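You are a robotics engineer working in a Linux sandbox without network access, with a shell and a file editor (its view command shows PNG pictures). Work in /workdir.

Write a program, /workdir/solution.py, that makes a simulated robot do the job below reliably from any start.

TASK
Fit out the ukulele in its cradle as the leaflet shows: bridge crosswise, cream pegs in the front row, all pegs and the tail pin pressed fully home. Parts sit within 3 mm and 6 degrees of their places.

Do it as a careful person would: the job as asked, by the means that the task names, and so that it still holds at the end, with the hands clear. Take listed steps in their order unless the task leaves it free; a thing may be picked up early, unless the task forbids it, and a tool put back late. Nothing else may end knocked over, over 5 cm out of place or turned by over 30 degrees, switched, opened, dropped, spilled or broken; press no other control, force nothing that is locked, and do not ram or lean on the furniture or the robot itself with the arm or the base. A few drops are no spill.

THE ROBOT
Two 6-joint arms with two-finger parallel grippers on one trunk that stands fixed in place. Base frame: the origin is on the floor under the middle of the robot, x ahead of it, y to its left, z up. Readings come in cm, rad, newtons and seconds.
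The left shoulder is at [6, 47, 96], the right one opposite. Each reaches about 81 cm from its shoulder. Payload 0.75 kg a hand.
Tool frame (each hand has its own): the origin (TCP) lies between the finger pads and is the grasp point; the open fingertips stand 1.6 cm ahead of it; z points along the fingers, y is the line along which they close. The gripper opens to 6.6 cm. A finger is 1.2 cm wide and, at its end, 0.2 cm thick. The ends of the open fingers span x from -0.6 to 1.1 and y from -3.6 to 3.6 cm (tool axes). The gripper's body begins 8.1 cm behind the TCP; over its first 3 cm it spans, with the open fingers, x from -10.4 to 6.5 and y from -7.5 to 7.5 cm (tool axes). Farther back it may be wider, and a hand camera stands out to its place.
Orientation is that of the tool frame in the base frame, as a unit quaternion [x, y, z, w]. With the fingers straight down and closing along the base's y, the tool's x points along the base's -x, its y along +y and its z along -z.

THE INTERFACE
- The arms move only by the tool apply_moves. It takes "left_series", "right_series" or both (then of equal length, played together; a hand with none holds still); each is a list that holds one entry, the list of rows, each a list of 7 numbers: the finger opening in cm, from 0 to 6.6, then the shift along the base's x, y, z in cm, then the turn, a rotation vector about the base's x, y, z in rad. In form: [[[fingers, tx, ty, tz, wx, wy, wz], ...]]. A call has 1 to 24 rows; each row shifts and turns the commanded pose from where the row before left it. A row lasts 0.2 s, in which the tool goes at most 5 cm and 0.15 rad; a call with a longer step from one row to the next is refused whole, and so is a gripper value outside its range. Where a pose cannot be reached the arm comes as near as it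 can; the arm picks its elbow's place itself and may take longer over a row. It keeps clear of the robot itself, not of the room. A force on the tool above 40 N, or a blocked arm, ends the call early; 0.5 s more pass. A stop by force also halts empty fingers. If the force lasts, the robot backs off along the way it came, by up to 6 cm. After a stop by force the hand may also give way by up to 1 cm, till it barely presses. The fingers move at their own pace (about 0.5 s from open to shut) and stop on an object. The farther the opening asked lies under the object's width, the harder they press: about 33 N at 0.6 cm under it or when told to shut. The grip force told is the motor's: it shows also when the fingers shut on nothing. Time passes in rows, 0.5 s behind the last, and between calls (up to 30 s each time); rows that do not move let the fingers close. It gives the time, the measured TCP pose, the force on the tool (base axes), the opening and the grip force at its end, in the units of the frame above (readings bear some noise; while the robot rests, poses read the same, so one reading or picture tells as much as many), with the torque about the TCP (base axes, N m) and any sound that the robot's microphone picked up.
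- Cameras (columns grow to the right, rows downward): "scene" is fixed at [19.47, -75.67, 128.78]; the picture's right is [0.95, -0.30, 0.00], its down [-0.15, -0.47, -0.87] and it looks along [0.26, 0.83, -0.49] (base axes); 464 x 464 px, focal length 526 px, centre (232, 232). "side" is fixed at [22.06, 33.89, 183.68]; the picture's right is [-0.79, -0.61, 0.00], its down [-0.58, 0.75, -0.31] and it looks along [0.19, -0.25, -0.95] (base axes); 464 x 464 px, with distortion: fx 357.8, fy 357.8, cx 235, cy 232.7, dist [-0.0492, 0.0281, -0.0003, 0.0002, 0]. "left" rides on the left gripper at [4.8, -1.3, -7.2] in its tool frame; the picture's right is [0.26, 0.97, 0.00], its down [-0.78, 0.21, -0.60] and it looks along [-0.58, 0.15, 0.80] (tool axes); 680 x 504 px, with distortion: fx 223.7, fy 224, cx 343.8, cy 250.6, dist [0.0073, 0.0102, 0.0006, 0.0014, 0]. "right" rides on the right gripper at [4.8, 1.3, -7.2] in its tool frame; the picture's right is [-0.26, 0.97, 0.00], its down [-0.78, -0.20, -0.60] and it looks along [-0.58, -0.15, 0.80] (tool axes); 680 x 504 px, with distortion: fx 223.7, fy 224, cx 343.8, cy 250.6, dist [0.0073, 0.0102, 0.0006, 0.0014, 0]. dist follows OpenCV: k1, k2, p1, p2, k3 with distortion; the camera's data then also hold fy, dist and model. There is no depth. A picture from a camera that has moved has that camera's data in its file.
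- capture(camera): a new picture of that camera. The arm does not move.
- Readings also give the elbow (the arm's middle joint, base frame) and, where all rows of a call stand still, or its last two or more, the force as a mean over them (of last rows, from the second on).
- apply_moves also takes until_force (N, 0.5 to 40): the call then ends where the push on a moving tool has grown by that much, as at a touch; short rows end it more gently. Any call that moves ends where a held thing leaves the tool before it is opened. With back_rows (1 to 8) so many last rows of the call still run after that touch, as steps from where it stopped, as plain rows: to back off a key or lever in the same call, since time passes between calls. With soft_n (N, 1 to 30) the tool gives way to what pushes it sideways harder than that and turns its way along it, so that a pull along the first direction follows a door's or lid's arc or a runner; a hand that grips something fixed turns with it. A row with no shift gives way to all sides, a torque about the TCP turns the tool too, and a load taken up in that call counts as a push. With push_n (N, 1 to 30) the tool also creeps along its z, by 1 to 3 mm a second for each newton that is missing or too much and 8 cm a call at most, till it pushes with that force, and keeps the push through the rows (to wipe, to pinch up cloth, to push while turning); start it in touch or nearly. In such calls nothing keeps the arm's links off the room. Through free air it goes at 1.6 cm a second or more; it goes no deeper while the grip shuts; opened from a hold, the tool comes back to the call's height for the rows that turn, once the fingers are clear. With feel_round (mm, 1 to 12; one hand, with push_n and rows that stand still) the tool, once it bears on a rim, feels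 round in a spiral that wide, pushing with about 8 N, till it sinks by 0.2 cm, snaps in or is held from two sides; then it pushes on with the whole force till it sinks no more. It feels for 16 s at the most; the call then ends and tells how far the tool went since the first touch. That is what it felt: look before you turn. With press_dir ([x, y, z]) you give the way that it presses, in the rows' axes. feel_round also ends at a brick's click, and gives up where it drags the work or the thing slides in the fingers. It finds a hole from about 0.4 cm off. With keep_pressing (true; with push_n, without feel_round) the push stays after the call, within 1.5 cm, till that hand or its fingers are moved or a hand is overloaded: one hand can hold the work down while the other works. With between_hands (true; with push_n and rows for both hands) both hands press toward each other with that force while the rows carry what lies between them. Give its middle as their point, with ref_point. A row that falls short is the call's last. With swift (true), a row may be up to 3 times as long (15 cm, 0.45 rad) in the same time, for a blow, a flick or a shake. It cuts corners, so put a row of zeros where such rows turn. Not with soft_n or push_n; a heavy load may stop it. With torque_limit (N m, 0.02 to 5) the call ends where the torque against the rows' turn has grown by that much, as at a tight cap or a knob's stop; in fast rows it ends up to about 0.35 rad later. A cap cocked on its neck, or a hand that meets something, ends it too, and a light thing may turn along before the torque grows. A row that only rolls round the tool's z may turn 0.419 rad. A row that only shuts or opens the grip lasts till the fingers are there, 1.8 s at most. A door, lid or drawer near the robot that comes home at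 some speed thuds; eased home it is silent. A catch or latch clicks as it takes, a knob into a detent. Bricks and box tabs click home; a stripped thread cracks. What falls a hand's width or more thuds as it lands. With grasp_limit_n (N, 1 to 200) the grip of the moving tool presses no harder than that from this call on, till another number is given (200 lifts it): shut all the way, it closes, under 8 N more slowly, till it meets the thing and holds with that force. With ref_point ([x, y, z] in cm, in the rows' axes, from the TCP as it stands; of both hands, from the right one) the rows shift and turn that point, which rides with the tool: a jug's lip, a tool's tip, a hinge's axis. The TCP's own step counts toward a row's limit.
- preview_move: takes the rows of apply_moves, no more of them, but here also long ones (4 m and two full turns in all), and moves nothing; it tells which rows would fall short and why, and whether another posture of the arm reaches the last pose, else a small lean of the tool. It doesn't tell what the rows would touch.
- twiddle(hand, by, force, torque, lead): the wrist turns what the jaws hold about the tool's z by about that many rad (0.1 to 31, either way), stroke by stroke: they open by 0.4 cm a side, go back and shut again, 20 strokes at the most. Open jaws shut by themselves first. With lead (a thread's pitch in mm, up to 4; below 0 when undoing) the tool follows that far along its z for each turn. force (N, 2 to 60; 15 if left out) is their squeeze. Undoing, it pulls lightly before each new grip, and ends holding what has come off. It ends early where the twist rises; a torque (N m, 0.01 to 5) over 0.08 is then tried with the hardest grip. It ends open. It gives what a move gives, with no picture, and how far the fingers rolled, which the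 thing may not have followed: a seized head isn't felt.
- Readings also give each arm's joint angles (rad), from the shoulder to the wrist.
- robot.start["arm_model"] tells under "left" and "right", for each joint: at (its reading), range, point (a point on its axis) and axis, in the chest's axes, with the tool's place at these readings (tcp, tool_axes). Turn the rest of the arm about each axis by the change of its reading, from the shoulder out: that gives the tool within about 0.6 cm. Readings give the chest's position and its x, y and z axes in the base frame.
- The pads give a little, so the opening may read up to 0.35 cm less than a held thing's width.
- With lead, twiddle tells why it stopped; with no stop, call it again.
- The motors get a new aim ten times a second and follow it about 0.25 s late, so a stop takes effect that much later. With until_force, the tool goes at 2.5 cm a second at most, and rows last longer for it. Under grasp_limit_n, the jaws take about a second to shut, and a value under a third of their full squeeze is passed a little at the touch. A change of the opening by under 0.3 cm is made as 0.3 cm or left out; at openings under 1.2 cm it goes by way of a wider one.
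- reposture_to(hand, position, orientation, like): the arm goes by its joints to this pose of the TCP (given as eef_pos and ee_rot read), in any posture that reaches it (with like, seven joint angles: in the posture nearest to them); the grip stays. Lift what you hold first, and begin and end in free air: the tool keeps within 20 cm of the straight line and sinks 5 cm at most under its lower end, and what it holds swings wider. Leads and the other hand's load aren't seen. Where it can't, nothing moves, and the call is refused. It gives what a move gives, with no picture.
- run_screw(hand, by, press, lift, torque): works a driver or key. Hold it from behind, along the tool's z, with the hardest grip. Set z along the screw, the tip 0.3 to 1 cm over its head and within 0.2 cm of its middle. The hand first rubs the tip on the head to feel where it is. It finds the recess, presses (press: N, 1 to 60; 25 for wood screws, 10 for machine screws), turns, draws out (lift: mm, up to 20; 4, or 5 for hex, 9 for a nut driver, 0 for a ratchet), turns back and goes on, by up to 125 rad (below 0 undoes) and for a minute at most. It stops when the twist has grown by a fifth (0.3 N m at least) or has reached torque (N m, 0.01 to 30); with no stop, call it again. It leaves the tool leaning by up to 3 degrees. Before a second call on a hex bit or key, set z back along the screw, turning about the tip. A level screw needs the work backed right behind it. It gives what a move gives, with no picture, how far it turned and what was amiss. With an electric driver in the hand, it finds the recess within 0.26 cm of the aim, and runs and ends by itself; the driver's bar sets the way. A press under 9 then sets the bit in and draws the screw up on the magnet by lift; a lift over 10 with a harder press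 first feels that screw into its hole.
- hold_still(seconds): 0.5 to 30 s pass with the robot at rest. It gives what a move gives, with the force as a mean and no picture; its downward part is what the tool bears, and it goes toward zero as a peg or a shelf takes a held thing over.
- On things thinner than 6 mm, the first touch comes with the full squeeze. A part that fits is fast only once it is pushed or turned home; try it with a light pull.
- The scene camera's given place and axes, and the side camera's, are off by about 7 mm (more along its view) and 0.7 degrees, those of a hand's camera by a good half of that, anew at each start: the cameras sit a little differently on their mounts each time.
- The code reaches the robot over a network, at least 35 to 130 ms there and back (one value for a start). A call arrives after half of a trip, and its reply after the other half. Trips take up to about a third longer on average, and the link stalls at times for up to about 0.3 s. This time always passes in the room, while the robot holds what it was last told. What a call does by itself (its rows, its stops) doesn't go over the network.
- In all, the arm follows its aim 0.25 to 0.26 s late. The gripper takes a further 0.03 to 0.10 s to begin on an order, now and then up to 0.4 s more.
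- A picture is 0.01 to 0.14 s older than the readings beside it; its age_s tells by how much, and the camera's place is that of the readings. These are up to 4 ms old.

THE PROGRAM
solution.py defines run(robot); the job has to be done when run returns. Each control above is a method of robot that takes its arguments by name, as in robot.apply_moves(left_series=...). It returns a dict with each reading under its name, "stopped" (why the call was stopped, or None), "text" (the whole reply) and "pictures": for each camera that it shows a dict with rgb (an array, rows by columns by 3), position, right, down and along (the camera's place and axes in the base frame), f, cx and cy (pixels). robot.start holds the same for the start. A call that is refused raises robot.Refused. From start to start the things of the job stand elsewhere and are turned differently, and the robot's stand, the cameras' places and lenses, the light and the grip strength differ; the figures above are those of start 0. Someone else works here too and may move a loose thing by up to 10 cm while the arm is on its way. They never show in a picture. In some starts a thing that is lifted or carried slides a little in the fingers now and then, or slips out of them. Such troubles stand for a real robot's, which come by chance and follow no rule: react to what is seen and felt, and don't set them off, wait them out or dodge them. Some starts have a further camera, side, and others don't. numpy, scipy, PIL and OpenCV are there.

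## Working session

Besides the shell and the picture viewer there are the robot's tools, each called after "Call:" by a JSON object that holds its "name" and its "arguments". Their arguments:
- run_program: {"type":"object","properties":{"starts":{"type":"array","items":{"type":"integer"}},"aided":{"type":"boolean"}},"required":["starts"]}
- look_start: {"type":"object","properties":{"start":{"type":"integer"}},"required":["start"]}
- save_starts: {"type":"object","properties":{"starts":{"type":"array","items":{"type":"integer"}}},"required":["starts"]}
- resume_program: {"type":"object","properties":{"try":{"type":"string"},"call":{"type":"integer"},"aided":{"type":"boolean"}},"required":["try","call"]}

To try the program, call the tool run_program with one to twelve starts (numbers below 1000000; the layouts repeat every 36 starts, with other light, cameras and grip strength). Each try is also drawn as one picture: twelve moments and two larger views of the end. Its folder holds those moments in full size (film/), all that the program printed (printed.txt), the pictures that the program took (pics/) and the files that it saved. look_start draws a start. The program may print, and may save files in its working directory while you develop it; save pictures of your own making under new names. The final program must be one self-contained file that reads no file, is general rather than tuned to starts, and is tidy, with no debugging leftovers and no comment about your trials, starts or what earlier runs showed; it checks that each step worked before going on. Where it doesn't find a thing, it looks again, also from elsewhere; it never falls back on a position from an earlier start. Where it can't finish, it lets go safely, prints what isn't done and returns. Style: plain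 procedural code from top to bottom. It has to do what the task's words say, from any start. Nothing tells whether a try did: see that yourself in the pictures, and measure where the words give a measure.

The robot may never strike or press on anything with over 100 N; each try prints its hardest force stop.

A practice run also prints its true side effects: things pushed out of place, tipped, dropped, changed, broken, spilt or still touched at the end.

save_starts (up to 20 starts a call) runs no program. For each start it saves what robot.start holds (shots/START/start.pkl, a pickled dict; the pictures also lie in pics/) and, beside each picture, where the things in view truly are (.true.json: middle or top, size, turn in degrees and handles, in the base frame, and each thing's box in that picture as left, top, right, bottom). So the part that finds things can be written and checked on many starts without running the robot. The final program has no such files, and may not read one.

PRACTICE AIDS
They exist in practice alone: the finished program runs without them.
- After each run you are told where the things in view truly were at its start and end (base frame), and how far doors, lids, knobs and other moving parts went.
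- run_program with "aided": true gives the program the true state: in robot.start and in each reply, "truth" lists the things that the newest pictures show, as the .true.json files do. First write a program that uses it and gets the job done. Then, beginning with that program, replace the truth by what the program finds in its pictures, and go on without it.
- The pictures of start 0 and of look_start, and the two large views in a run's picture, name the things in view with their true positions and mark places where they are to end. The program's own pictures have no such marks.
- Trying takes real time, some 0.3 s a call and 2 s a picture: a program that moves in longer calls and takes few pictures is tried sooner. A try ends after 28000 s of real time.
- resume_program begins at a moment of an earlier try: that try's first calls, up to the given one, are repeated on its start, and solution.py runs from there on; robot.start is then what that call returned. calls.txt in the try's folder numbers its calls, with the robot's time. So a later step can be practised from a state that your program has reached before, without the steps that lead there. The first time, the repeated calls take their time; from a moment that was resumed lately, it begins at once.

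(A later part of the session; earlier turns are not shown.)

```bash
cd /workdir && cat src/30_vision.py src/35_things.py
```

```text
# ---------------------------------------------------------------- fitting shapes to pictures

GAMMA = 2.2
BLOOM = 0.3
SHAPE_ERROR = 0.03


def read_picture(picture):
    """A picture brought to even exposure, with the colour of the table in it and the camera's lens."""
    rgb = picture["rgb"].astype(np.float32)
    few = rgb[::4, ::4].reshape(-1, 3)
    log = np.log(few + 2)
    green = (2 * log[:, 1] - log[:, 0] - log[:, 2] > 0.25) & (log[:, 1] > log[:, 0] + 0.03) & (few[:, 1] > 0.35 * np.percentile(few[:, 1], 80))
    table = np.median(few[green], axis=0) if green.mean() > 0.01 else np.array([0.83, 1, 0.76]) * 0.8 * np.percentile(few[:, 1], 80)
    gain = 120 / max(table[1], 5)
    return dict(rgb=rgb * np.float32(gain), table=np.log(table * gain + 6).astype(np.float32), maps={},
                dist=np.array(picture.get("dist", np.zeros(5)), float), focal=np.array([picture["f"], picture.get("fy", picture["f"])]),
                centre=np.array([picture["cx"], picture["cy"]]) - 0.5)


def to_pixels(view, flat):
    """Pixels of points given on the plane one unit ahead of the camera."""
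    k1, k2, p1, p2, _ = view["dist"]
    x, y = np.clip(flat[..., 0], -4, 4), np.clip(flat[..., 1], -4, 4)
    r2 = x * x + y * y
    gain = 1 + k1 * r2 + k2 * r2 * r2
    bent = np.stack([x * gain + 2 * p1 * x * y + p2 * (r2 + 2 * x * x), y * gain + p1 * (r2 + 2 * y * y) + 2 * p2 * x * y], -1)
    return bent * view["focal"] + view["centre"]


def from_pixels(view, pixels):
    flat = (np.asarray(pixels, float) - view["centre"]) / view["focal"]
    for _ in range(12):
        flat = flat + 0.8 * (pixels - to_pixels(view, flat)) / view["focal"]
    return np.concatenate([flat, np.ones(flat.shape[:-1] + (1,))], -1)


def flatten(points):
    return points[..., :2] / np.maximum(points[..., 2:], 0.3)


def project(view, points):
    return to_pixels(view, flatten(carry(inv(view["pose"]), points)))


def in_frame(view, pixels, margin=3):
    height, width = view["rgb"].shape[:2]
    return ((pixels >= margin) & (pixels <= [width - 1 - margin, height - 1 - margin])).all(-1)


def lookup(image, pixels, border=cv2.BORDER_REPLICATE):
    return cv2.remap(image, pixels.astype(np.float32), None, cv2.INTER_LINEAR, borderMode=border)


def hues(view, rgb):
    log = np.log(np.maximum(rgb, 0) + 6) - view["table"]
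    return np.stack([log[..., 0] - log[..., 1], log[..., 2] - log[..., 1], log[..., 1]], -1)


def likeness(hue, boxes):
    excess = [np.maximum(np.maximum(boxes[..., k, :, 0] - hue, hue - boxes[..., k, :, 1]), 0) / PAINT_SOFT for k in (0, 1)]
    return np.exp(-0.5 * np.minimum(*(np.einsum("...i,...i", e, e) for e in excess)))


def paint_map(view, paint, blur=0):
    maps = view["maps"]
    if "hue" not in maps:
        maps["hue"] = hues(view, cv2.GaussianBlur(view["rgb"], (0, 0), 0.7))
    if (paint, blur) not in maps:
        maps[paint, blur] = (cv2.GaussianBlur(paint_map(view, paint), (0, 0), blur) if blur
                             else likeness(maps["hue"], PAINT_BOX[paint]))
    return maps[paint, blur]


def cast(rays, pieces, own=None):
    """Depth and paint of what rays from the camera meet first. Pieces are (solid, its pose in the camera's frame)."""
    depth, paint = np.full(len(rays), np.inf), np.full(len(rays), PAINT["any"])
    directions = unit(rays)
    for k, (piece, T) in enumerate(pieces):
        middle = carry(T, piece["middle"])
        far = np.linalg.norm(middle)
        near = directions @ middle > (np.sqrt(far ** 2 - piece["radius"] ** 2) if far > piece["radius"] else -far)
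        if own is not None:
            near &= own != k
        if not near.any():
            continue
        normals = piece["planes"][:, :3] @ T[:3, :3].T
        offsets = piece["planes"][:, 3] - normals @ T[:3, 3]
        rate = rays[near] @ normals.T
        rate[np.abs(rate) < 1e-9] = 1e-9
        t = -offsets / rate
        enter, leave = np.where(rate < 0, t, 0).max(1), np.where(rate > 0, t, np.inf).min(1)
        hit = (enter < leave) & (enter < depth[near])
        rows = np.flatnonzero(near)[hit]
        depth[rows], paint[rows] = enter[hit], piece["paint"]
    return depth, paint


def pieces_of(view, placed):
    to_camera = inv(view["pose"])
    return [(piece, to_camera @ T) for form, T in placed for piece in form["solids"]]


def edge_samples(view, placed, others=(), step=3.0, margin=2.0):
    """Points along the edges of the placed shapes that the camera sees past each other and the other shapes."""
    rows, count = [np.zeros((0, 10))], 0
    for form, T in placed:
        C = inv(view["pose"]) @ T
        m = form["marks"]
        a, b = carry(C, m[:, :3]), carry(C, m[:, 3:6])
        wall_seen = (np.cross(b - a, C[:3, 2]) * a).sum(1) < 0
        along, inward = (flatten(a + 0.01 * unit(step)) - flatten(a) for step in (b - a, np.cross(C[:3, 2], b - a)))
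        breadth = 100 * view["focal"][0] * m[:, 10] * np.abs((unit(along)[:, ::-1] * inward) @ [1, -1])
        facing = np.clip((-unit(a) @ C[:3, 2] - 0.12) / 0.55, 0, 1)
        keep = (facing > 0.05) & (breadth > 2.4) & ((m[:, 9] == 0) | ((m[:, 9] > 0) == wall_seen))
        rows.append(np.c_[b, a, m[:, 6:8], m[:, 8] * facing ** 2, np.full(len(m), -1)][keep])
        for piece in form["solids"]:
            points = carry(C, piece["points"])
            if piece["weight"] and points[:, 2].min() > 0.5:
                rim = points[cv2.convexHull(flatten(points).astype(np.float32) * 200, returnPoints=False)[:, 0]]
                rest = np.tile([piece["paint"], PAINT["any"], piece["weight"], count], (len(rim), 1))
                rows.append(np.c_[rim, np.roll(rim, -1, 0), rest])
            count += 1
    rows = np.vstack(rows)
    rows = rows[(rows[:, 2] > 0.5) & (rows[:, 5] > 0.5)]
    ends = to_pixels(view, flatten(rows[:, :6].reshape(-1, 2, 3)))
    lengths = np.minimum(np.linalg.norm(ends[:, 1] - ends[:, 0], axis=1), 900)
    total = np.cumsum(lengths)
    places = np.arange(step / 2, total[-1], step) if len(rows) else np.zeros(0)
    k = np.searchsorted(total, places)
    share = 1 - (total[k] - places) / np.maximum(lengths[k], 1e-9)
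    rows = rows[k]
    share = share * rows[:, 2] / (share * rows[:, 2] + (1 - share) * rows[:, 5])
    points = rows[:, :3] + share[:, None] * (rows[:, 3:6] - rows[:, :3])
    flat = flatten(points)
    pixels = to_pixels(view, flat)
    along = unit(to_pixels(view, flatten(points + 1e-3 * unit(rows[:, 3:6] - rows[:, :3]))) - pixels)
    outward = np.c_[along[:, 1], -along[:, 0]]
    keep = in_frame(view, pixels)
    rows, points, flat, pixels, outward = (v[keep] for v in (rows, points, flat, pixels, outward))
    inside, outside, own = rows[:, 6].astype(int), rows[:, 7].astype(int), rows[:, 9].astype(int)
    pieces, strangers = pieces_of(view, placed), pieces_of(view, others)
    keep = np.ones(len(rows), bool)
    for side in (-1, 1):
        rays = np.c_[flat + side * margin * outward / view["focal"], np.ones(len(flat))]
        (depth, paint), (cover, cover_paint) = cast(rays, pieces, own), cast(rays, strangers)
        keep &= (depth > points[:, 2] - np.where(own < 0, 0.25 + 0.035 * points[:, 2], 0.1)) & (cover > points[:, 2] - 0.1)
    keep &= (own < 0) | (np.where(depth < cover, paint, cover_paint) != inside)
    found = dict(points=carry(view["pose"], points), pixels=pixels, outward=outward, inside=inside, outside=outside, weight=rows[:, 8],
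                 error=np.clip(SHAPE_ERROR * view["focal"][0] / points[:, 2], 1, 2))
    return {name: values[keep] for name, values in found.items()}


def pixel_rates(view, points, pivot):
    """How the pixels of points move as their body is twisted about the pivot."""
    base = project(view, points)
    rates = np.stack([(project(view, points + 0.01 * e) - base) / 0.01 for e in np.eye(3)], -1)
    return np.concatenate([rates, -rates @ skew(points - pivot)], -1)


def find_edges(view, samples, reach):
    """For each sample: how far outward its edge lies in the picture, and how well that edge matches its paints."""
    pixels, outward = samples["pixels"], samples["outward"]
    steps = np.arange(-2 * (reach + 2), 2 * (reach + 2) + 1) / 2
    line = pixels[:, None] + steps[:, None] * outward[:, None]
    along = (outward[:, ::-1] * [1, -1])[:, None]
    profile = sum(lookup(view["rgb"], line + s * along) for s in (-0.8, 0, 0.8)) / 3
    hue = hues(view, profile)
    inner, outer = hue[:, :-8], hue[:, 8:]
    box_in, box_out = PAINT_BOX[samples["inside"]][:, None], PAINT_BOX[samples["outside"]][:, None]
    match = np.where((samples["outside"] == PAINT["any"])[:, None], 1 - 0.7 * likeness(outer, box_in), likeness(outer, box_out))
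    match = match * likeness(inner, box_in)
    contrast = profile[:, 8:] - profile[:, :-8]
    slope = ((profile[:, 5:-3] - profile[:, 3:-5]) * unit(contrast)).sum(-1)
    level = profile[:, 4:-4].mean(-1) + 25
    quality = match * np.clip(slope / level / 0.12 - 0.25, 0, 1)
    peak = (slope[:, 1:-1] >= slope[:, :-2]) & (slope[:, 1:-1] > slope[:, 2:])
    offsets = steps[5:-5]
    worth = peak * quality[:, 1:-1] * np.sqrt(np.maximum(slope[:, 1:-1], 0)) * np.exp(-(offsets / reach) ** 2)
    k, n = worth.argmax(1), np.arange(len(pixels))
    light = (profile[n[:, None], k[:, None] + np.arange(1, 10)] / 120) ** GAMMA
    rise = np.maximum(((light[:, 2:] - light[:, :-2]) * unit(light[:, -1] - light[:, 0])[:, None]).sum(-1), 1e-6) ** 3
    return offsets[k] + rise @ np.arange(-3, 4) / 2 / rise.sum(1), quality[n, k + 1] * peak[n, k]


def sift(view, form, T, cov, others, blurs, dice):
    """The pose within the covariance at which the shape's paints best lie on those of the picture."""
    start, root = T, np.linalg.cholesky(cov)
    mean, scatter = np.zeros(6), 2 * np.eye(6)
    for blur in blurs:
        T = twisted(start, root @ mean)
        s = edge_samples(view, [(form, T)], others, step=max(2.0, blur), margin=1.0)
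        if len(s["pixels"]) < 8:
            return T
        thin = slice(None, None, 1 + len(s["pixels"]) // 260)
        s = {name: values[thin] for name, values in s.items()}
        rates = pixel_rates(view, s["points"], T[:3, 3]) @ root
        free = s["outside"] == PAINT["any"]
        centre = mean
        for _ in range(3):
            tries = np.r_[[mean], dice.multivariate_normal(mean, scatter, 500)]
            pixels = s["pixels"] + np.einsum("nij,kj->kni", rates, tries - centre)
            score = np.zeros(pixels.shape[:2])
            for paint in np.unique(s["inside"]):
                rows, image = s["inside"] == paint, paint_map(view, paint, blur)
                span = (blur + 0.7) * s["outward"][rows]
                score[:, rows] = lookup(image, pixels[:, rows] - span) - lookup(image, pixels[:, rows] + span)
            for paint in np.unique(s["outside"][~free]):
                rows, image = s["outside"] == paint, paint_map(view, paint, blur)
                span = (blur + 0.7) * s["outward"][rows]
                score[:, rows] = (score[:, rows] + lookup(image, pixels[:, rows] + span) - lookup(image, pixels[:, rows] - span)) / 2
            total = (score * in_frame(view, pixels, 0)).mean(1) - 0.002 * (tries ** 2).sum(1)
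            best = tries[np.argsort(-total)[:25]]
            mean, scatter = best[:6].mean(0), 0.85 * np.cov(best.T) + 0.2 * scatter
    return twisted(start, root @ mean)


def snap(view, form, expected, cov, others, T):
    """Draws the shape's edges from pose T onto those of the picture, where all of them may lie outward by the bloom (pixels)."""
    prior = np.diag(np.full(7, BLOOM ** -2))
    prior[:6, :6] = np.linalg.inv(cov)
    for reach in (5, 3, 2):
        s = edge_samples(view, [(form, T)], others, step=2.5)
        if len(s["pixels"]) < 8:
            return dict(pose=expected, cov=cov, share=0.0, count=0)
        offsets, quality = find_edges(view, s, reach)
        rates = np.c_[np.einsum("ni,nij->nj", s["outward"], pixel_rates(view, s["points"], T[:3, 3])), np.ones(len(offsets))]
        offsets, rates = offsets / s["error"], rates / s["error"][:, None]
        gone, twist = np.r_[twist_to(expected, T), 0], np.zeros(7)
        for scale in np.geomspace(0.6 * reach, 0.22 * reach + 0.1, 6):
            weight = 1.5 * quality * s["weight"] / (1 + ((offsets - rates @ twist) / scale) ** 2) ** 2
            information = prior + (rates.T * weight) @ rates
            twist = np.linalg.solve(information, (rates.T * weight) @ offsets - prior @ gone)
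        T = twisted(T, twist[:6])
    good = (quality > 0.25) & (np.abs(offsets - rates @ twist) < 1.0)
    return dict(pose=T, cov=np.linalg.inv(information)[:6, :6], share=np.average(good, weights=s["weight"]) / form["showing"], count=int(good.sum()))


def merit(found):
    return found["share"] * found["count"] ** 0.5


def fit(view, form, T, cov, others=(), start=None, tries=3):
    """Fits a shape that is expected at T, within cov (start: where it is known to show). Gives its pose,
    that pose's covariance, the share of its visible edges that were found, and their number."""
    best = snap(view, form, T, cov, others, T if start is None else start)
    s = edge_samples(view, [(form, T)], others, step=6)
    if start is not None or len(s["pixels"]) < 4:
        return best
    rates = np.einsum("ni,nij->nj", s["outward"], pixel_rates(view, s["points"], T[:3, 3]))
    doubt = np.sqrt(np.einsum("ni,ij,nj", rates, cov, rates) / len(rates))
    blurs = [blur for blur in (16, 10, 6, 3, 1.5) if blur <= max(1.5, min(doubt, 0.3 * np.ptp(s["pixels"], axis=0).max()))]
    dice, rough = np.random.default_rng(0), T
    for _ in range(tries):
        rough = sift(view, form, rough, cov, others, blurs, dice)
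        found = snap(view, form, T, cov, others, rough)
        if merit(found) > 1.05 * merit(best):
            best = found
        if best["share"] > 0.75:
            break
    return best


# ---------------------------------------------------------------- the things of the job (cm)

# The ukulele's frame: the middle of the sound hole on the top face, y toward the tail.
HALF_BODY = np.array([[1.31, 10.54], [2.92, 10.26], [4.39, 9.63], [5.78, 8.57], [6.83, 7.08], [7.68, 5.47], [8.14, 3.41],
                      [8.33, 1.2], [8.31, -1.02], [7.83, -3.04], [7.08, -5.52], [5.88, -8.11], [5.12, -10.37], [4.55, -12.34],
                      [3.43, -14.69], [2.36, -16.59], [2.2, -18.0], [2.11, -25.0], [2.11, -31.89], [2.78, -33.09],
                      [3.72, -34.65], [3.85, -37.0], [3.95, -41.0], [3.97, -44.61], [3.45, -45.83], [2.53, -46.48], [1.38, -46.9]])
TOP_HEIGHT = 3.8
TAIL_HOLE, NUT_SLOT, DOWELS = 8.3, -31.85, (-14.5, -27.5)
MEDALLION_PITS = [(2.7, -8.5), (-2.7, -8.5)]
PEG_ROWS, PEG_COLUMNS = {"black": 2.3, "cream": -2.3}, (-35.5, -38.5, -41.5, -44.5)
FINGERTIP = np.array([0.34, 0.0, 1.6])


def mirrored(half):
    return np.r_[half[::-1], half * [-1, 1]]


def ukulele_shape():
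    edges = [marks(mirrored(HALF_BODY), -0.1, 4, "orange", "table", 0.3, -1), marks(mirrored(HALF_BODY), -2.5, 4, "orange", "any", 0.1, 1),
             marks(circle(0.43, 0, TAIL_HOLE, 16), 0, 0.85, "ink", "orange"), marks(oblong(3.66, 0.87, 0, NUT_SLOT), 0, 0.85, "ink", "orange", 0.5),
             marks(circle(5.05, n=48), 0, 0.5, "any", "orange", 0.3, -1)]
    for k in range(36):
        angles, radii = (10 * k + np.array([-4.18, 0, 4.18])) * DEG, np.array([5.47, 6.59, 5.47])
        edges.append(marks(np.c_[radii * np.cos(angles), radii * np.sin(angles)], 0, 0.5, "ink", "orange", closed=False))
    edges += [marks(circle(0.435, x, y, 16), 0, 0.85, "ink", "orange") for x in PEG_ROWS.values() for y in PEG_COLUMNS]
    edges += [marks(circle(1.45, x, y), 0, 1.5, "any", "orange", 0.5, -1) for x, y in MEDALLION_PITS]
    solids = [prism(mirrored(HALF_BODY[a:b]) * [0.97, 1], -2.5, -0.1, "orange", 0) for a, b in ((15, 19), (0, 16), (18, 27))]
    solids += [prism(circle(4.6), -1, -0.09, "ink", 0)] + [lathe([(0.3, 0), (0.3, 0.66), (0.19, 0.9)], "cream", 1, 0, y) for y in DOWELS]
    return shape(solids, edges)


def fingers_shape(width):
    """The two fingers at that opening, in the tool's frame."""
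    wedge = np.array([(0.84, 0, 1.6), (-0.165, 0, 1.6), (0.84, 0.18, 1.6), (-0.165, 0.18, 1.6), (1.9, 0.55, -3.75), (1.9, 2.55, -3.75),
                      (-2.69, 0.71, -5.45), (-2.69, 2.85, -5.45), (1.57, 0.7, -5.45), (1.57, 2.5, -5.45)])
    bulge = [(1.77, -3.8), (2.27, -4.3), (2.52, -4.85), (2.42, -5.45), (1.8, -5.85), (1.8, -9), (-2.8, -9), (-2.8, -5.3), (-0.3, -3.8)]
    root = np.array([(x, y, z) for x, z in bulge for y in (0.15 - 0.1 * z, 2.6)])
    return shape([solid(points * [1, side, 1] + [0, side * width / 2, 0], "black", weight)
                  for side in (-1, 1) for points, weight in ((wedge, 1), (root, 0))])


def peg_shape(paint):
    return shape([lathe([(0.3, 0), (0.4, 0.15), (0.4, 1.35)], paint, 0.2), lathe([(0.68, 1.35), (0.68, 1.56)], paint), lathe([(0.36, 1.56), (0.36, 2.39)], paint),
                  lathe([(0.64, 2.39), (0.8, 2.54), (0.8, 3.62), (0.58, 3.9)], paint)])


def pin_shape():
    return shape([lathe([(0.3, 0), (0.4, 0.15), (0.4, 1.35)], "brass", 0.3), lathe([(0.75, 1.35), (0.75, 1.57)], "brass", 0.6),
                  lathe([(0.45, 1.57), (0.9, 1.96), (0.9, 2.87), (0.6, 3.18)], "brass")],
                 [marks(circle(radius), z, 0.8, "brass", "brass", 0.6, wall) for radius, z, wall in ((0.6, 3.18, 0), (0.9, 2.87, 1), (0.9, 1.96, 1))], 0.82)


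def medallion_shape():
    angles = np.arange(7, 18) * np.pi / 6
    petal = np.c_[0.72 + 0.45 * np.cos(angles), 0.26 * np.sin(angles)]
    return shape([prism(circle(0.9), 1.3, 1.401, "petal", 0), lathe([(1.4, 0), (1.4, 1.2), (1.23, 1.4)], "shell", 0.5)],
                 [marks(petal @ about(2, k * np.pi / 3)[:2, :2], 1.4, 0.5, "petal", closed=False) for k in range(6)])


def soundboard_shape():
    return shape([prism(oblong(5.4, 1.8), 0.6, 1.8, "brown", 1.5), prism(circle(5, n=48), 0, 0.6, "wood", 0.7)],
                 [marks(oblong(4.47, 0.48), 1.8, 0.48, "ink", weight=0.5)])


def fretboard_shape():
    holes = [marks(circle(0.345, 0, y, 12), 0.8, 0.69, "any", "brown", 2) for y in (6.65, -6.35)]
    frets = [21.47 - 31.72 * 2 ** (-k / 12) for k in (1, *range(3, 13), 14, 15)]
    sides = [marks(np.array([[-1.9, y - side * 0.07], [1.9, y - side * 0.07]])[::-side], 0.82, 0.3, "brown", weight=0.3, closed=False)
             for y in frets for side in (-1, 1)]
    return shape([prism(oblong(4.2, 20.4), 0, 0.8, "brown")], holes + sides)


def rack_shape():
    return shape([prism(oblong(9.43, 23.9), 0, 1.75, "wood")])


def block_shape():
    return shape([prism(oblong(6, 10), 0, 1.0, "wood")], [marks(oblong(3.65, 0.9, 0, y), 1.0, 0.9, "any", "wood", 0.2) for y in (-3, 3)])


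def leaflet_shape():
    """The room behind the ukulele in which the leaflet leans back."""
    return shape([solid([(x, y, z - TOP_HEIGHT) for x, z in ((10, 0), (24, 27), (45, 27), (45, 0)) for y in (-56, 14)], "any", 0)])


def across(axis, width, heights, drawback=0.0):
    return [(np.array([0, 0, z]), np.eye(3)["xy".index(axis)], width, drawback + 0.3 * k) for k, z in enumerate(heights)]


# Per kind: its shape; the ways it can lie (turn about x, and the turn about z after which it looks the same); where to
# pinch it (point, closing direction, width, drawback); the step between turns that fit alike; the foot that goes into its
# seat, and how deep; by how many degrees to dip its far side along x and y, how far short of the seat to land it, and how
# far below to aim while it bears on the rim; from what depth on it is caught; how near the bottom it counts as home; by how
# many degrees it may rock in its slot; where to look at its seat from; and the forces with which to push it in from the
# grip and to press it from above.
LOOSE_FIT = dict(depth=0.6, bearing=0.1, entry=0.06, home=0.27, pushes=(), presses=(6, 10))
PUSH_FIT = dict(lies=[(0, 15), (83, 360), (180, 15)], alike=15, foot=at_height(circle(0.3, n=8), 0), depth=1.35, cants=[(0, 0)], lead=(0, 0),
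                bearing=0.5, entry=0.2, home=-np.inf, pushes=(7, 14), presses=(18, 22, 26, 30, 22, 26, 30, 26, 30, 30))
KINDS = {
    "ukulele": dict(form=ukulele_shape(), lies=[(0, 360)], raised=TOP_HEIGHT - 2.5),
    "rack": dict(form=rack_shape(), lies=[(0, 180)]),
    "block": dict(form=block_shape(), lies=[(0, 180)]),
    "soundboard": dict(LOOSE_FIT, form=soundboard_shape(), lies=[(0, 180)], alike=180, foot=at_height(circle(5), 0), cants=[(1.8, 1.8)], lead=(0.25, 0.25),
                       pinches=across("y", 1.8, [1.1]) + across("x", 5.4, [1.1], 2.0)),
    "fretboard": dict(LOOSE_FIT, form=fretboard_shape(), lies=[(0, 180)], alike=360, raised=0.4, slant=(0.4, 3, 10), lookout=(-4.5, 0, 0),
                      foot=np.array([[0, 6.65, 0], [0, -6.35, 0]]), depth=0.9, cants=[(0, 0), (-5, 0), (-10, 0)], lead=(0.03, 0.03), bearing=0.4, entry=0.19,
                      pinches=[(np.array([0, y, 0.4]), np.eye(3)[0], 4.2, (y / 6) ** 2) for y in range(-8, 9, 2)]),
    "nut": dict(LOOSE_FIT, form=shape([prism(oblong(3.6, 0.8), 0, 1.8, "ebony")]), lies=[(0, 180), (90, 180)], alike=180,
                foot=at_height(oblong(3.6, 0.8), 0), cants=[(4, 4)], lead=(0.4, 0.13), rocks=5,
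                pinches=across("y", 0.8, [1.1, 1.35, 1.55]) + across("x", 3.6, [1.1, 1.4], 0.6)),
    "saddle": dict(LOOSE_FIT, form=shape([prism(oblong(4.4, 0.4), 0, 1.9, "cream")]), lies=[(0, 180), (90, 180)], alike=180,
                   foot=at_height(oblong(4.4, 0.4), 0), cants=[(3.5, 6)], lead=(0.4, 0.12), rocks=5,
                   pinches=across("y", 0.4, [1.2]) + across("x", 4.4, [1.2], 0.6)),
    "medallion": dict(LOOSE_FIT, form=medallion_shape(), lies=[(0, 60), (90, 360), (180, 15)], alike=15, foot=at_height(circle(1.4), 0), cants=[(6, 6)], lead=(0.25, 0.25),
                      pinches=across("x", 2.8, [0.85])),
    "tail pin": dict(PUSH_FIT, form=pin_shape(), pinches=across("x", 1.8, [2.2])),
    "cream peg": dict(PUSH_FIT, form=peg_shape("cream"), pinches=across("x", 1.6, [2.75])),
    "black peg": dict(PUSH_FIT, form=peg_shape("ebony"), pinches=across("x", 1.6, [2.75])),
}


def is_round(part):
    return part["alike"] <= 15
```

```bash
cd /workdir && cat src/40_scene.py src/50_arm.py
```

```text
# ---------------------------------------------------------------- where things are, and how well that is known
# Each thing (the table and the hands too) has a pose on what carries it. One covariance spans them all.

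TABLE_HEIGHT = 74.0
# By how much a thing's height (cm) and its turns about x and y (degrees) may differ from those of a way it can lie.
LEVEL, TUMBLED, LEANING = (0.02, 0.2, 0.2), (0.15, 5, 20), (0.5, 16, 16)
MAP_CORNER, MAP_SIZE, MAP_STEP = np.array([15.0, -75.0]), (425, 750), 0.2


def add_thing(world, name, **facts):
    count = len(world["cov"])
    world["cov"] = np.pad(world["cov"], (0, 6))
    world["things"][name] = dict(name=name, slot=slice(count, count + 6), on=None, local=None, **facts)
    return world["things"][name]


def place_of(thing):
    return thing["local"] if thing["on"] is None else place_of(thing["on"]) @ thing["local"]


def known(thing):
    return thing["local"] is not None and (thing["on"] is None or known(thing["on"]))


def carrier_axes(thing):
    return np.kron(np.eye(2), np.eye(3) if thing["on"] is None else place_of(thing["on"])[:3, :3])


def loosen(world, thing, cov):
    axes = carrier_axes(thing)
    world["cov"][thing["slot"], thing["slot"]] += axes.T @ cov @ axes


def put(world, thing, T, cov, on=None):
    thing.update(on=on, local=T if on is None else inv(place_of(on)) @ T)
    world["cov"][thing["slot"], :] = world["cov"][:, thing["slot"]] = 0
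    loosen(world, thing, cov)


def sway(world, thing, point):
    """How a point that rides with the thing is twisted by errors in all the poses."""
    rates = np.zeros((6, len(world["cov"])))
    while thing is not None:
        arm = np.eye(6)
        arm[:3, 3:] = -skew(point - place_of(thing)[:3, 3])
        rates[:, thing["slot"]] = arm @ carrier_axes(thing)
        thing = thing["on"]
    return rates


def around_it(world, *but):
    return [(t["form"], place_of(t)) for t in world["things"].values() if "form" in t and known(t) and not any(t is b for b in but)]


def in_the_way(world, view, thing):
    return around_it(world, thing) + [(view["fingers"], place_of(view["arm"]))]


def doubt_of(world, view, thing):
    point = place_of(thing)[:3, 3]
    rates = sway(world, thing, point) - sway(world, view["arm"], point)
    return rates, rates @ world["cov"] @ rates.T + spread(0.005, 0.02)


def sighting(world, view, thing, slack=0, start=None):
    return fit(view, thing["form"], place_of(thing), doubt_of(world, view, thing)[1] + slack, in_the_way(world, view, thing), start)


def locate(world, view, thing, least=0.5, slack=None, start=None, loose=None):
    """Fits a thing where it is expected, or within a slack (its own, or that of what is loose) if it fits much better there.
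    If it is found, corrects its pose, the hand's, and all that hangs on them."""
    if not known(thing):
        return False
    found, loose = sighting(world, view, thing, start=start), loose or thing
    if slack is not None and found["share"] < 0.8:
        moved = sighting(world, view, thing, lever(slack, place_of(thing)[:3, 3] - place_of(loose)[:3, 3]))
        if merit(moved) > 1.35 * merit(found) and moved["share"] > least:
            loosen(world, loose, slack)
            found = moved
    if found["share"] < least - 0.1 * (found["count"] > 150) or found["count"] < 12:
        return False
    rates, cov = doubt_of(world, view, thing)
    seen = inv(view["pose"]) @ found["pose"]
    gain = world["cov"] @ rates.T @ np.linalg.inv(cov)
    world["cov"] -= gain @ (cov - found["cov"]) @ gain.T
    for _ in range(3):
        step = gain @ twist_to(place_of(thing), view["pose"] @ seen)
        for other in filter(known, world["things"].values()):
            other["local"] = twisted(other["local"], step[other["slot"]])
        view["pose"] = place_of(view["arm"]) @ view["arm"]["mount"]
    return True


def cells(points):
    return np.clip(np.round((points[..., :2] - MAP_CORNER) / MAP_STEP).astype(int), 0, np.array(MAP_SIZE) - 1)


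def cell_points(stride=1):
    return np.stack(np.meshgrid(*(np.arange(0, n, stride) for n in MAP_SIZE), indexing="ij"), -1) * MAP_STEP + MAP_CORNER


def height_map(world, *but):
    """The height of the table and of what stands on it, seen from above."""
    heights, points = np.full(MAP_SIZE, place_of(world["things"]["table"])[2, 3], np.float32), cell_points()
    placed, ukulele = around_it(world, *but), world["things"]["ukulele"]
    for form, T in placed + ([(leaflet_shape(), place_of(ukulele))] if known(ukulele) else []):
        for piece in form["solids"]:
            corners = cells(carry(T, piece["points"]))
            (x0, y0), (x1, y1) = corners.min(0), corners.max(0) + 1
            normals = piece["planes"][:, :3] @ T[:3, :3].T
            normals[np.abs(normals[:, 2]) < 1e-6, 2] = 1e-6
            z = -(points[x0:x1, y0:y1] @ normals[:, :2].T + piece["planes"][:, 3] - normals @ T[:3, 3]) / normals[:, 2]
            top, bottom = z[..., normals[:, 2] > 0].min(-1), z[..., normals[:, 2] < 0].max(-1)
            heights[x0:x1, y0:y1] = np.maximum(heights[x0:x1, y0:y1], np.where(top > bottom, top, 0))
    return heights


def under(grid, points):
    where = cells(points)
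    return grid[where[..., 0], where[..., 1]]


def corners_of(form):
    return np.vstack([piece["points"] for piece in form["solids"]])


def lying(thing, degrees):
    """The thing turned about x and set down, with the middle of its first piece over the origin."""
    T = spin("x", degrees)
    middle = carry(T, thing["form"]["solids"][0]["middle"])
    return shifted(T, [-middle[0], -middle[1], thing.get("raised", 0) - carry(T, corners_of(thing["form"]))[:, 2].min()])


def probes_of(form, T):
    """Points on top of a shape with their paints, and points just outside it at its foot and at its top."""
    corners, dice = carry(T, corners_of(form)), np.random.default_rng(0)
    gap = 0.5 + 0.03 * np.ptp(corners[:, :2], axis=0).max()
    points = dice.uniform(corners[:, :2].min(0) - gap, corners[:, :2].max(0) + gap, (900, 2))
    above = pose([0, 0, 500], about(0, np.pi))
    depth, paints = cast(np.c_[points * [1, -1] / 500, np.ones(len(points))], pieces_of(dict(pose=above), [(form, T)]))
    on = np.isfinite(depth)
    away = np.linalg.norm(points[:, None] - points[on], axis=-1).min(1)
    ring = points[(away > 0.6 * gap) & (away < 1.2 * gap)][:40]
    rows = np.concatenate([np.flatnonzero(on & (paints == paint))[:40] for paint in np.unique(paints[on])])
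    return np.c_[points, 500 - depth][rows], paints[rows], [at_height(ring, z) for z in (corners[:, 2].min(), corners[:, 2].max())]


def ground_in(view, others):
    """Where the picture shows the table, or other things that are known to stand there."""
    covered = np.zeros(view["rgb"].shape[:2], np.float32)
    for piece, T in pieces_of(view, others):
        points = carry(T, piece["points"])
        if points[:, 2].min() > 0.5:
            cv2.fillConvexPoly(covered, cv2.convexHull(to_pixels(view, flatten(points)).clip(-2000, 2000).astype(np.int32)), 0.7)
    return np.maximum(paint_map(view, PAINT["table"]), covered)


def guesses(world, view, thing, heights):
    """Poses at which the picture has the thing's paints and the ground round them, the likeliest few for each way it can lie."""
    others, best = in_the_way(world, view, thing), []
    first = thing["form"]["solids"][0]
    size = np.ptp(corners_of(thing["form"])[:, :2], axis=0).max()
    spots = cell_points(2 + int(size / 12)).reshape(-1, 2)
    spots = np.c_[spots, under(heights, spots)]
    spots = spots[spots[:, 2] < heights.min() + (7 if "hand" in thing else 1)]
    ground, bare = ground_in(view, others), paint_map(view, PAINT["table"])
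    for tip, period in thing["lies"][:None if world["begun"] else 1]:
        base, paint = lying(thing, tip), thing["form"]["solids"][-1 if tip else 0]["paint"]
        shows = cv2.dilate(paint_map(view, paint, 1.5), np.ones((9, 9))) * (1 - bare) > 0.3
        middles = spots + carry(base, first["middle"])
        pixels, ahead = project(view, middles), carry(inv(view["pose"]), middles)
        rows = np.flatnonzero(in_frame(view, pixels) & (ahead[:, 2] > 3) & (np.linalg.norm(ahead, axis=1) < np.minimum(45 + size, 3 * (view["pose"][2, 3] - middles[:, 2]))))
        rows = rows[shows[tuple(pixels[rows].round().astype(int).T[::-1])]]
        depth, cover = cast(ahead[rows] / ahead[rows, 2:], pieces_of(view, others))
        rows = rows[depth > ahead[rows, 2] + np.where(cover == paint, 5, 0)][:30000]
        if not len(rows):
            continue
        clear = lookup(ground, project(view, spots[rows, None] + at_height(circle(min(size / 2 + 1, 8), n=12), 0))).mean(1)
        rows = np.random.default_rng(0).permutation(rows[clear >= min(0.5, clear.max() - 0.2)])[:1200]
        (inner, paints, outer), found, most = probes_of(thing["form"], base), [], len(best) + 5
        for yaw in np.arange(-period / 2, period / 2, np.clip(300 / size, 5, 20)):
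            R = spin("z", yaw)
            inside = project(view, spots[rows, None] + carry(R, inner))
            outside = [project(view, spots[rows, None] + carry(R, ring)) for ring in outer]
            score = sum(lookup(paint_map(view, p), inside[:, paints == p], cv2.BORDER_CONSTANT).sum(1) for p in set(paints)) / len(paints)
            score += np.maximum(*(lookup(ground, ring) for ring in outside)).mean(1) - lookup(bare, inside).mean(1)
            found += [(score[k], shifted(R @ base, spots[rows[k]])) for k in np.argsort(-score)[:12]]
        for score, T in sorted(found, key=lambda pair: -pair[0]):
            apart = (twist_to(T, other) for other in best)
            if score > 0.8 and len(best) < most and all(np.linalg.norm(d[:3]) > 1 + size / 25 or np.linalg.norm(d[3:]) > 0.7 for d in apart):
                best.append(T)
    return best


def worth(thing, found):
    """The share of a thing's edges that were found, marked down if they are few for its size."""
    return found["share"] * min(found["count"] / max(30, 5 * np.ptp(corners_of(thing["form"]), axis=0).max()), 1)


def standing_out(view, form, T):
    """By how much more the picture has a shape's paints just inside its outline than outside it."""
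    s = edge_samples(view, [(shape(form["solids"]), T)])
    sides = np.array([s["pixels"] + gap * s["outward"] for gap in (-2, 5)])
    inside, outside = sum((lookup(paint_map(view, p), sides[:, s["inside"] == p]).sum(1) for p in set(s["inside"])), np.zeros(2))
    return (inside - outside) / max(len(s["pixels"]), 1)


def search(world, view, thing, least=0.65):
    """Looks for a thing anywhere in the picture: resting flat or in its seat, or, if that fits much worse, leaning or on its head."""
    table, best = world["things"]["table"], None
    heights = height_map(world, thing, *(part for part in world["parts"] if np.ptp(corners_of(part["form"])) < 6))
    rough, tried = 0.4 + np.ptp(corners_of(thing["form"])) / 40, guesses(world, view, thing, heights)
    if "hand" in thing:
        tried += list(twins(thing, place_of(thing["host"]) @ thing["seat"])[:4])
    for leaning in (False, True)[:1 + ("hand" in thing)]:
        for T in tried if least < 0.9 else ():
            slant = LEANING if leaning else thing.get("slant", TUMBLED if 45 < lean(T) < 135 and is_round(thing) else LEVEL)
            camera = sway(world, table, T[:3, 3]) - sway(world, view["arm"], T[:3, 3])
            cov = spread([rough, rough, slant[0]], [*slant[1:], 10], about(2, heading(T) * DEG)) + camera @ world["cov"] @ camera.T
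            found = fit(view, thing["form"], T, cov, in_the_way(world, view, thing), tries=1)
            middle = carry(found["pose"], thing["form"]["solids"][0]["middle"])
            score = worth(thing, found) - 0.25 * (lean(T) > 135) - max(0.5 - standing_out(view, thing["form"], found["pose"]), 0)
            if score > least and under(heights, middle) < max(middle[2], under(heights, T[:3, 3]) + 0.1):
                best, least = (T, found["pose"], slant), score
        least += 0.12
    return best is not None and settle_on(world, view, thing, *best)


def settle_on(world, view, thing, guess, seen, slant):
    """Enters a thing that rests on its support like the guess and shows in the picture at the pose seen."""
    T = twisted(guess, twist_to(guess, seen) * [1, 1, 0, 0, 0, 1])
    put(world, thing, T, spread([5, 5, slant[0]], [*slant[1:], 30], about(2, heading(T) * DEG)), world["things"]["table"])
    return locate(world, view, thing, start=seen)


def in_plain_view(world, view, thing):
    shown = [len(edge_samples(view, [(thing["form"], place_of(thing))], others, 2.5)["pixels"]) for others in (in_the_way(world, view, thing), ())]
    return shown[0] > max(30, 0.6 * shown[1]) and in_frame(view, project(view, place_of(thing)[:3, 3]), 25)


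def vacated(view, thing):
    """Whether the picture shows the bare table where the thing should be."""
    middles = carry(place_of(thing), [piece["middle"] for piece in thing["form"]["solids"]])
    return lookup(paint_map(view, PAINT["table"], 1.5), project(view, middles)[None]).mean() > 0.5


def review(world, view, thing):
    """Checks a thing's place against the picture, and searches the picture for it if it is unknown or not where it was."""
    there = worth(thing, sighting(world, view, thing)) if known(thing) else 0
    if there < 0.7 and (not known(thing) or in_plain_view(world, view, thing)):
        if search(world, view, thing, max(0.65, there + 0.12)):
            return True
        if there < 0.5 and known(thing) and vacated(view, thing):
            thing["local"] = None
    return locate(world, view, thing)


# ---------------------------------------------------------------- the arms
# A joint rests short of its aim by its sag and friction. That lag is learnt for either way of moving and added to the aim.

LAGS = np.array([[0, -1.1, -0.5, 0, 0, 0], [0.11, 1.05, 0.45, 0.15, 0.25, 0.14]]).T * DEG
LAG_DOUBT = np.array([[0.1, 0.4, 0.4, 0.15, 0.2, 0.15], [0.05, 0.25, 0.15, 0.08, 0.1, 0.08]]).T * DEG
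LAG_SCATTER = np.array([0.1, 0.16, 0.19, 0.14, 0.18, 0.16]) * DEG
LAG_DRIFT = np.array([0.01, 0.05, 0.06, 0.04, 0.06, 0.05]) * DEG
STIFFNESS = np.array([43, 265, 227, 40, 50, 15]) * 100.0
WIDE_OPEN = 6.6
LEAST_BEND = 0.4
WAIST, SHOULDER, PITCH, ROLL = FINE_JOINTS = [0, 1, 4, 5]


def camera_pose(picture):
    u, _, v = np.linalg.svd(np.array([picture["right"], picture["down"], picture["along"]]).T)
    return pose(picture["position"], u @ v)


def add_arm(world, hand):
    start = world["robot"].start
    links, q = links_of(start, hand), np.array(start[hand + "_joint angles"])[TURNING]
    mount = inv(tool_at(links, q)) @ camera_pose(start["pictures"][hand])
    arm = add_thing(world, hand, links=links, q=q, aim=q, lags=LAGS.copy(), lag_cov=LAG_DOUBT[..., None] ** 2 * np.eye(2), opening=WIDE_OPEN,
                    width=start[hand + "_width"], mount=mount, told_mount=mount, looked_from=q, astray=True)
    put(world, arm, tool_at(links, q), spread(0.5, 3))
    return arm


def misreading(arm):
    return twist_to(tool_at(arm["links"], arm["q"]), arm["local"])


def as_read(arm, T):
    """What the arm reads when its tool is truly at T (one pose or a stack)."""
    error, T = misreading(arm), np.array(T)
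    T[..., :3, 3] -= error[:3]
    T[..., :3, :3] = turn(-error[3:]) @ T[..., :3, :3]
    return T


def note_joints(arm, q):
    arm.update(local=twisted(tool_at(arm["links"], q), misreading(arm)), q=q)


def note(world, reply):
    """Takes in a reply. The tool's place is read more finely than the joints, and so refines them."""
    for arm in world["arms"]:
        q = np.array(reply[arm["name"] + "_joint angles"])[TURNING]
        T, points, axes = skeleton(arm["links"], q)
        note_joints(arm, q + np.linalg.pinv(np.cross(axes, T[:3, 3] - points).T, 0.1) @ (reply[arm["name"] + "_eef_pos"] - T[:3, 3]))
        arm["width"] = reply[arm["name"] + "_width"]
    world["heard"] += str(reply.get("heard"))


def lag_terms(arm, q, way):
    """What sag and friction count for in the lags of joints that have moved that way. The shoulder's grow with the reach."""
    reach = np.linalg.norm((tool_at(arm["links"], q)[:3, 3] - arm["links"]["shoulder"])[:2])
    return np.c_[np.ones(6), way] * np.array([1, reach / 50, 1, 1, 1, 1])[:, None]


def learn_lags(arm, way):
    terms = lag_terms(arm, arm["q"], way)
    for j in np.flatnonzero(way):
        cov, miss = arm["lag_cov"][j], arm["aim"][j] - arm["q"][j] - terms[j] @ arm["lags"][j]
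        gain = cov @ terms[j] / max(terms[j] @ cov @ terms[j] + LAG_SCATTER[j] ** 2, abs(miss) * LAG_SCATTER[j] / 2)
        arm["lags"][j] += gain * miss
        cov -= np.outer(gain, terms[j] @ cov)


def send(world, arm, aims, **options):
    """Plays joint aims, a row each. True if they all ran."""
    rows = []
    for aim in aims:
        step = twist_to(tool_at(arm["links"], arm["aim"]), tool_at(arm["links"], aim))
        count = int(max(np.linalg.norm(step[:3]) / 4.8, np.linalg.norm(step[3:]) / 0.14)) + 1
        rows += [[float(arm["opening"]), *(step / count).tolist()]] * count
        arm["aim"] = aim
    for first in range(0, len(rows), 24):
        reply = world["robot"].apply_moves(**{arm["name"] + "_series": [rows[first:first + 24]]}, **options)
        note(world, reply)
        if reply["stopped"] or any("out of reach" in key for key in reply):
            for other in world["arms"]:
                other.update(aim=other["q"] + (lag_terms(other, other["q"], [0, -0.7, -0.7, 0, 0, 0]) * other["lags"]).sum(1), astray=True)
            return False
    return True


def bearing_down(arm, newtons):
    """How far the aim has to lie beyond the joints for the fingertips to press straight down with that force."""
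    T, points, axes = skeleton(arm["links"], arm["q"])
    return np.cross(axes, carry(T, FINGERTIP) - points) @ (-newtons * UP) / STIFFNESS


def follow(world, arm, path, free=True, newtons=0):
    """Takes the joints along a path, ending with that push, for which the shoulder is never aimed upward.
    In free air the lags are learnt from where the joints come to rest."""
    last, run, aims = arm["q"], np.zeros(6), []
    for k, q in enumerate(path):
        step = (q - last) * (np.abs(q - last) > 0.05 * DEG)
        last, run = last + step, step + run * (step * run >= 0)
        way = np.sign(run)
        if newtons:
            way[SHOULDER] = max(way[SHOULDER], 0)
        lag = (lag_terms(arm, q, way) * arm["lags"]).sum(1)
        aims += [] if aims else [arm["q"] + lag]
        aims.append(q + lag + bearing_down(arm, newtons * (k + 1) / len(path)))
    arm["lag_cov"][:, 0, 0] += LAG_DRIFT ** 2 * np.linalg.norm(np.abs(np.diff([arm["q"], *path], axis=0)).sum(0)) / DEG
    ran = send(world, arm, aims + aims[-1:])
    if ran and free and not arm["astray"]:
        learn_lags(arm, np.sign(run) * (np.abs(run) > 0.3 * DEG))
    return ran


def relax(world, arm):
    """Takes the push off whatever the hand bears on."""
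    if not arm["astray"]:
        follow(world, arm, [arm["q"]], free=False)


def path_through(arm, goals, pace):
    """Joint angles along straight lines through true poses of the tool, eased at each of them."""
    links, path = arm["links"], [arm["q"]]
    for goal in goals:
        a, b = path[-1], joints_for(links, as_read(arm, goal))
        A, B = tool_at(links, a), tool_at(links, b)
        count = 1 + int(np.ceil(1.5 * max(np.linalg.norm(B[:3, 3] - A[:3, 3]) / pace, np.abs(b - a).max() / 0.12)))
        for share in np.arange(1, count + 1) / count:
            share = share * share * (3 - 2 * share)
            path.append(joints_for(links, pose(A[:3, 3] + share * (B[:3, 3] - A[:3, 3]), tool_at(links, a + share * (b - a))[:3, :3])))
    return [within_reach(links, q, LEAST_BEND) for q in path[1:]]


def move(world, arm, *goals, pace=3.5, free=True, newtons=0):
    return follow(world, arm, path_through(arm, goals, pace), free, newtons)


def steer(world, arm, goal, within, free=True):
    """Moves till the readings have the tool at the goal."""
    for _ in range(4):
        if not move(world, arm, goal, pace=1.0, free=free) or np.linalg.norm(arm["local"][:3, 3] - goal[:3, 3]) < within:
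            break


def regain(world, arm):
    """After a stop the commanded pose is unknown: sets it anew, in free air."""
    for _ in range(3):
        if not arm["astray"]:
            return
        aim = within_reach(arm["links"], joints_for(arm["links"], shifted(tool_at(arm["links"], arm["q"]), 1.5 * UP)), 0.6)
        T = tool_at(arm["links"], aim)
        try:
            note(world, world["robot"].reposture_to(hand=arm["name"], position=T[:3, 3].tolist(), like=np.insert(aim, 2, 0).tolist(),
                                                    orientation=Rotation.from_matrix(T[:3, :3]).as_quat().tolist()))
            arm.update(aim=aim, astray=False)
        except world["robot"].Refused:
            send(world, arm, [aim + [0, -0.15, 0.2, 0, 0, 0]])


def fingers_to(world, arm, opening):
    arm["opening"] = float(np.clip(opening, 0, WIDE_OPEN))
    return send(world, arm, [arm["aim"]] * 3)


def look(world, arm):
    """A picture of the hand's camera, by which the hand is placed against the ukulele if that shows."""
    picture = world["robot"].capture(camera=arm["name"])["pictures"][arm["name"]]
    note_joints(arm, joints_for(arm["links"], camera_pose(picture) @ inv(arm["told_mount"])))
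    gone = twist_to(tool_at(arm["links"], arm["looked_from"]), tool_at(arm["links"], arm["q"]))
    far = np.linalg.norm(gone[:3]) + 8 * np.linalg.norm(gone[3:])
    loosen(world, arm, spread(min(0.05 + 0.025 * far, 0.5), min(0.15 + 0.07 * far, 1.5)))
    arm["looked_from"] = arm["q"]
    view = dict(read_picture(picture), arm=arm, pose=arm["local"] @ arm["mount"], fingers=fingers_shape(arm["width"]))
    if arm["mount"] is arm["told_mount"]:
        find_mount(world, view)
    arm["placed"] = locate(world, view, world["things"]["ukulele"], 0.55, spread(0.7, 2.5), loose=arm)
    return view


def find_mount(world, view):
    """Places the camera on its hand by the fingers in its picture."""
    arm = view["arm"]
    found = fit(dict(view, pose=arm["told_mount"]), view["fingers"], np.eye(4), lever(spread(0.35, 0.4), -arm["told_mount"][:3, 3]))
    if found["share"] > 0.7:
        arm["mount"] = inv(found["pose"]) @ arm["told_mount"]
        view["pose"] = arm["local"] @ arm["mount"]
        loosen(world, arm, spread(0.4, 0.4))


def pointing(arm, x, y, z, tilt, swing=0.5):
    """The tool at a place, leaning by that many degrees: straight ahead (swing 0), or away from its shoulder (swing 1)."""
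    bearing = np.arctan2(*(np.array([x, y]) - arm["links"]["shoulder"][:2])[::-1])
    return pose([x, y, z], about(2, swing * bearing) @ about(1, (180 - tilt) * DEG))
```

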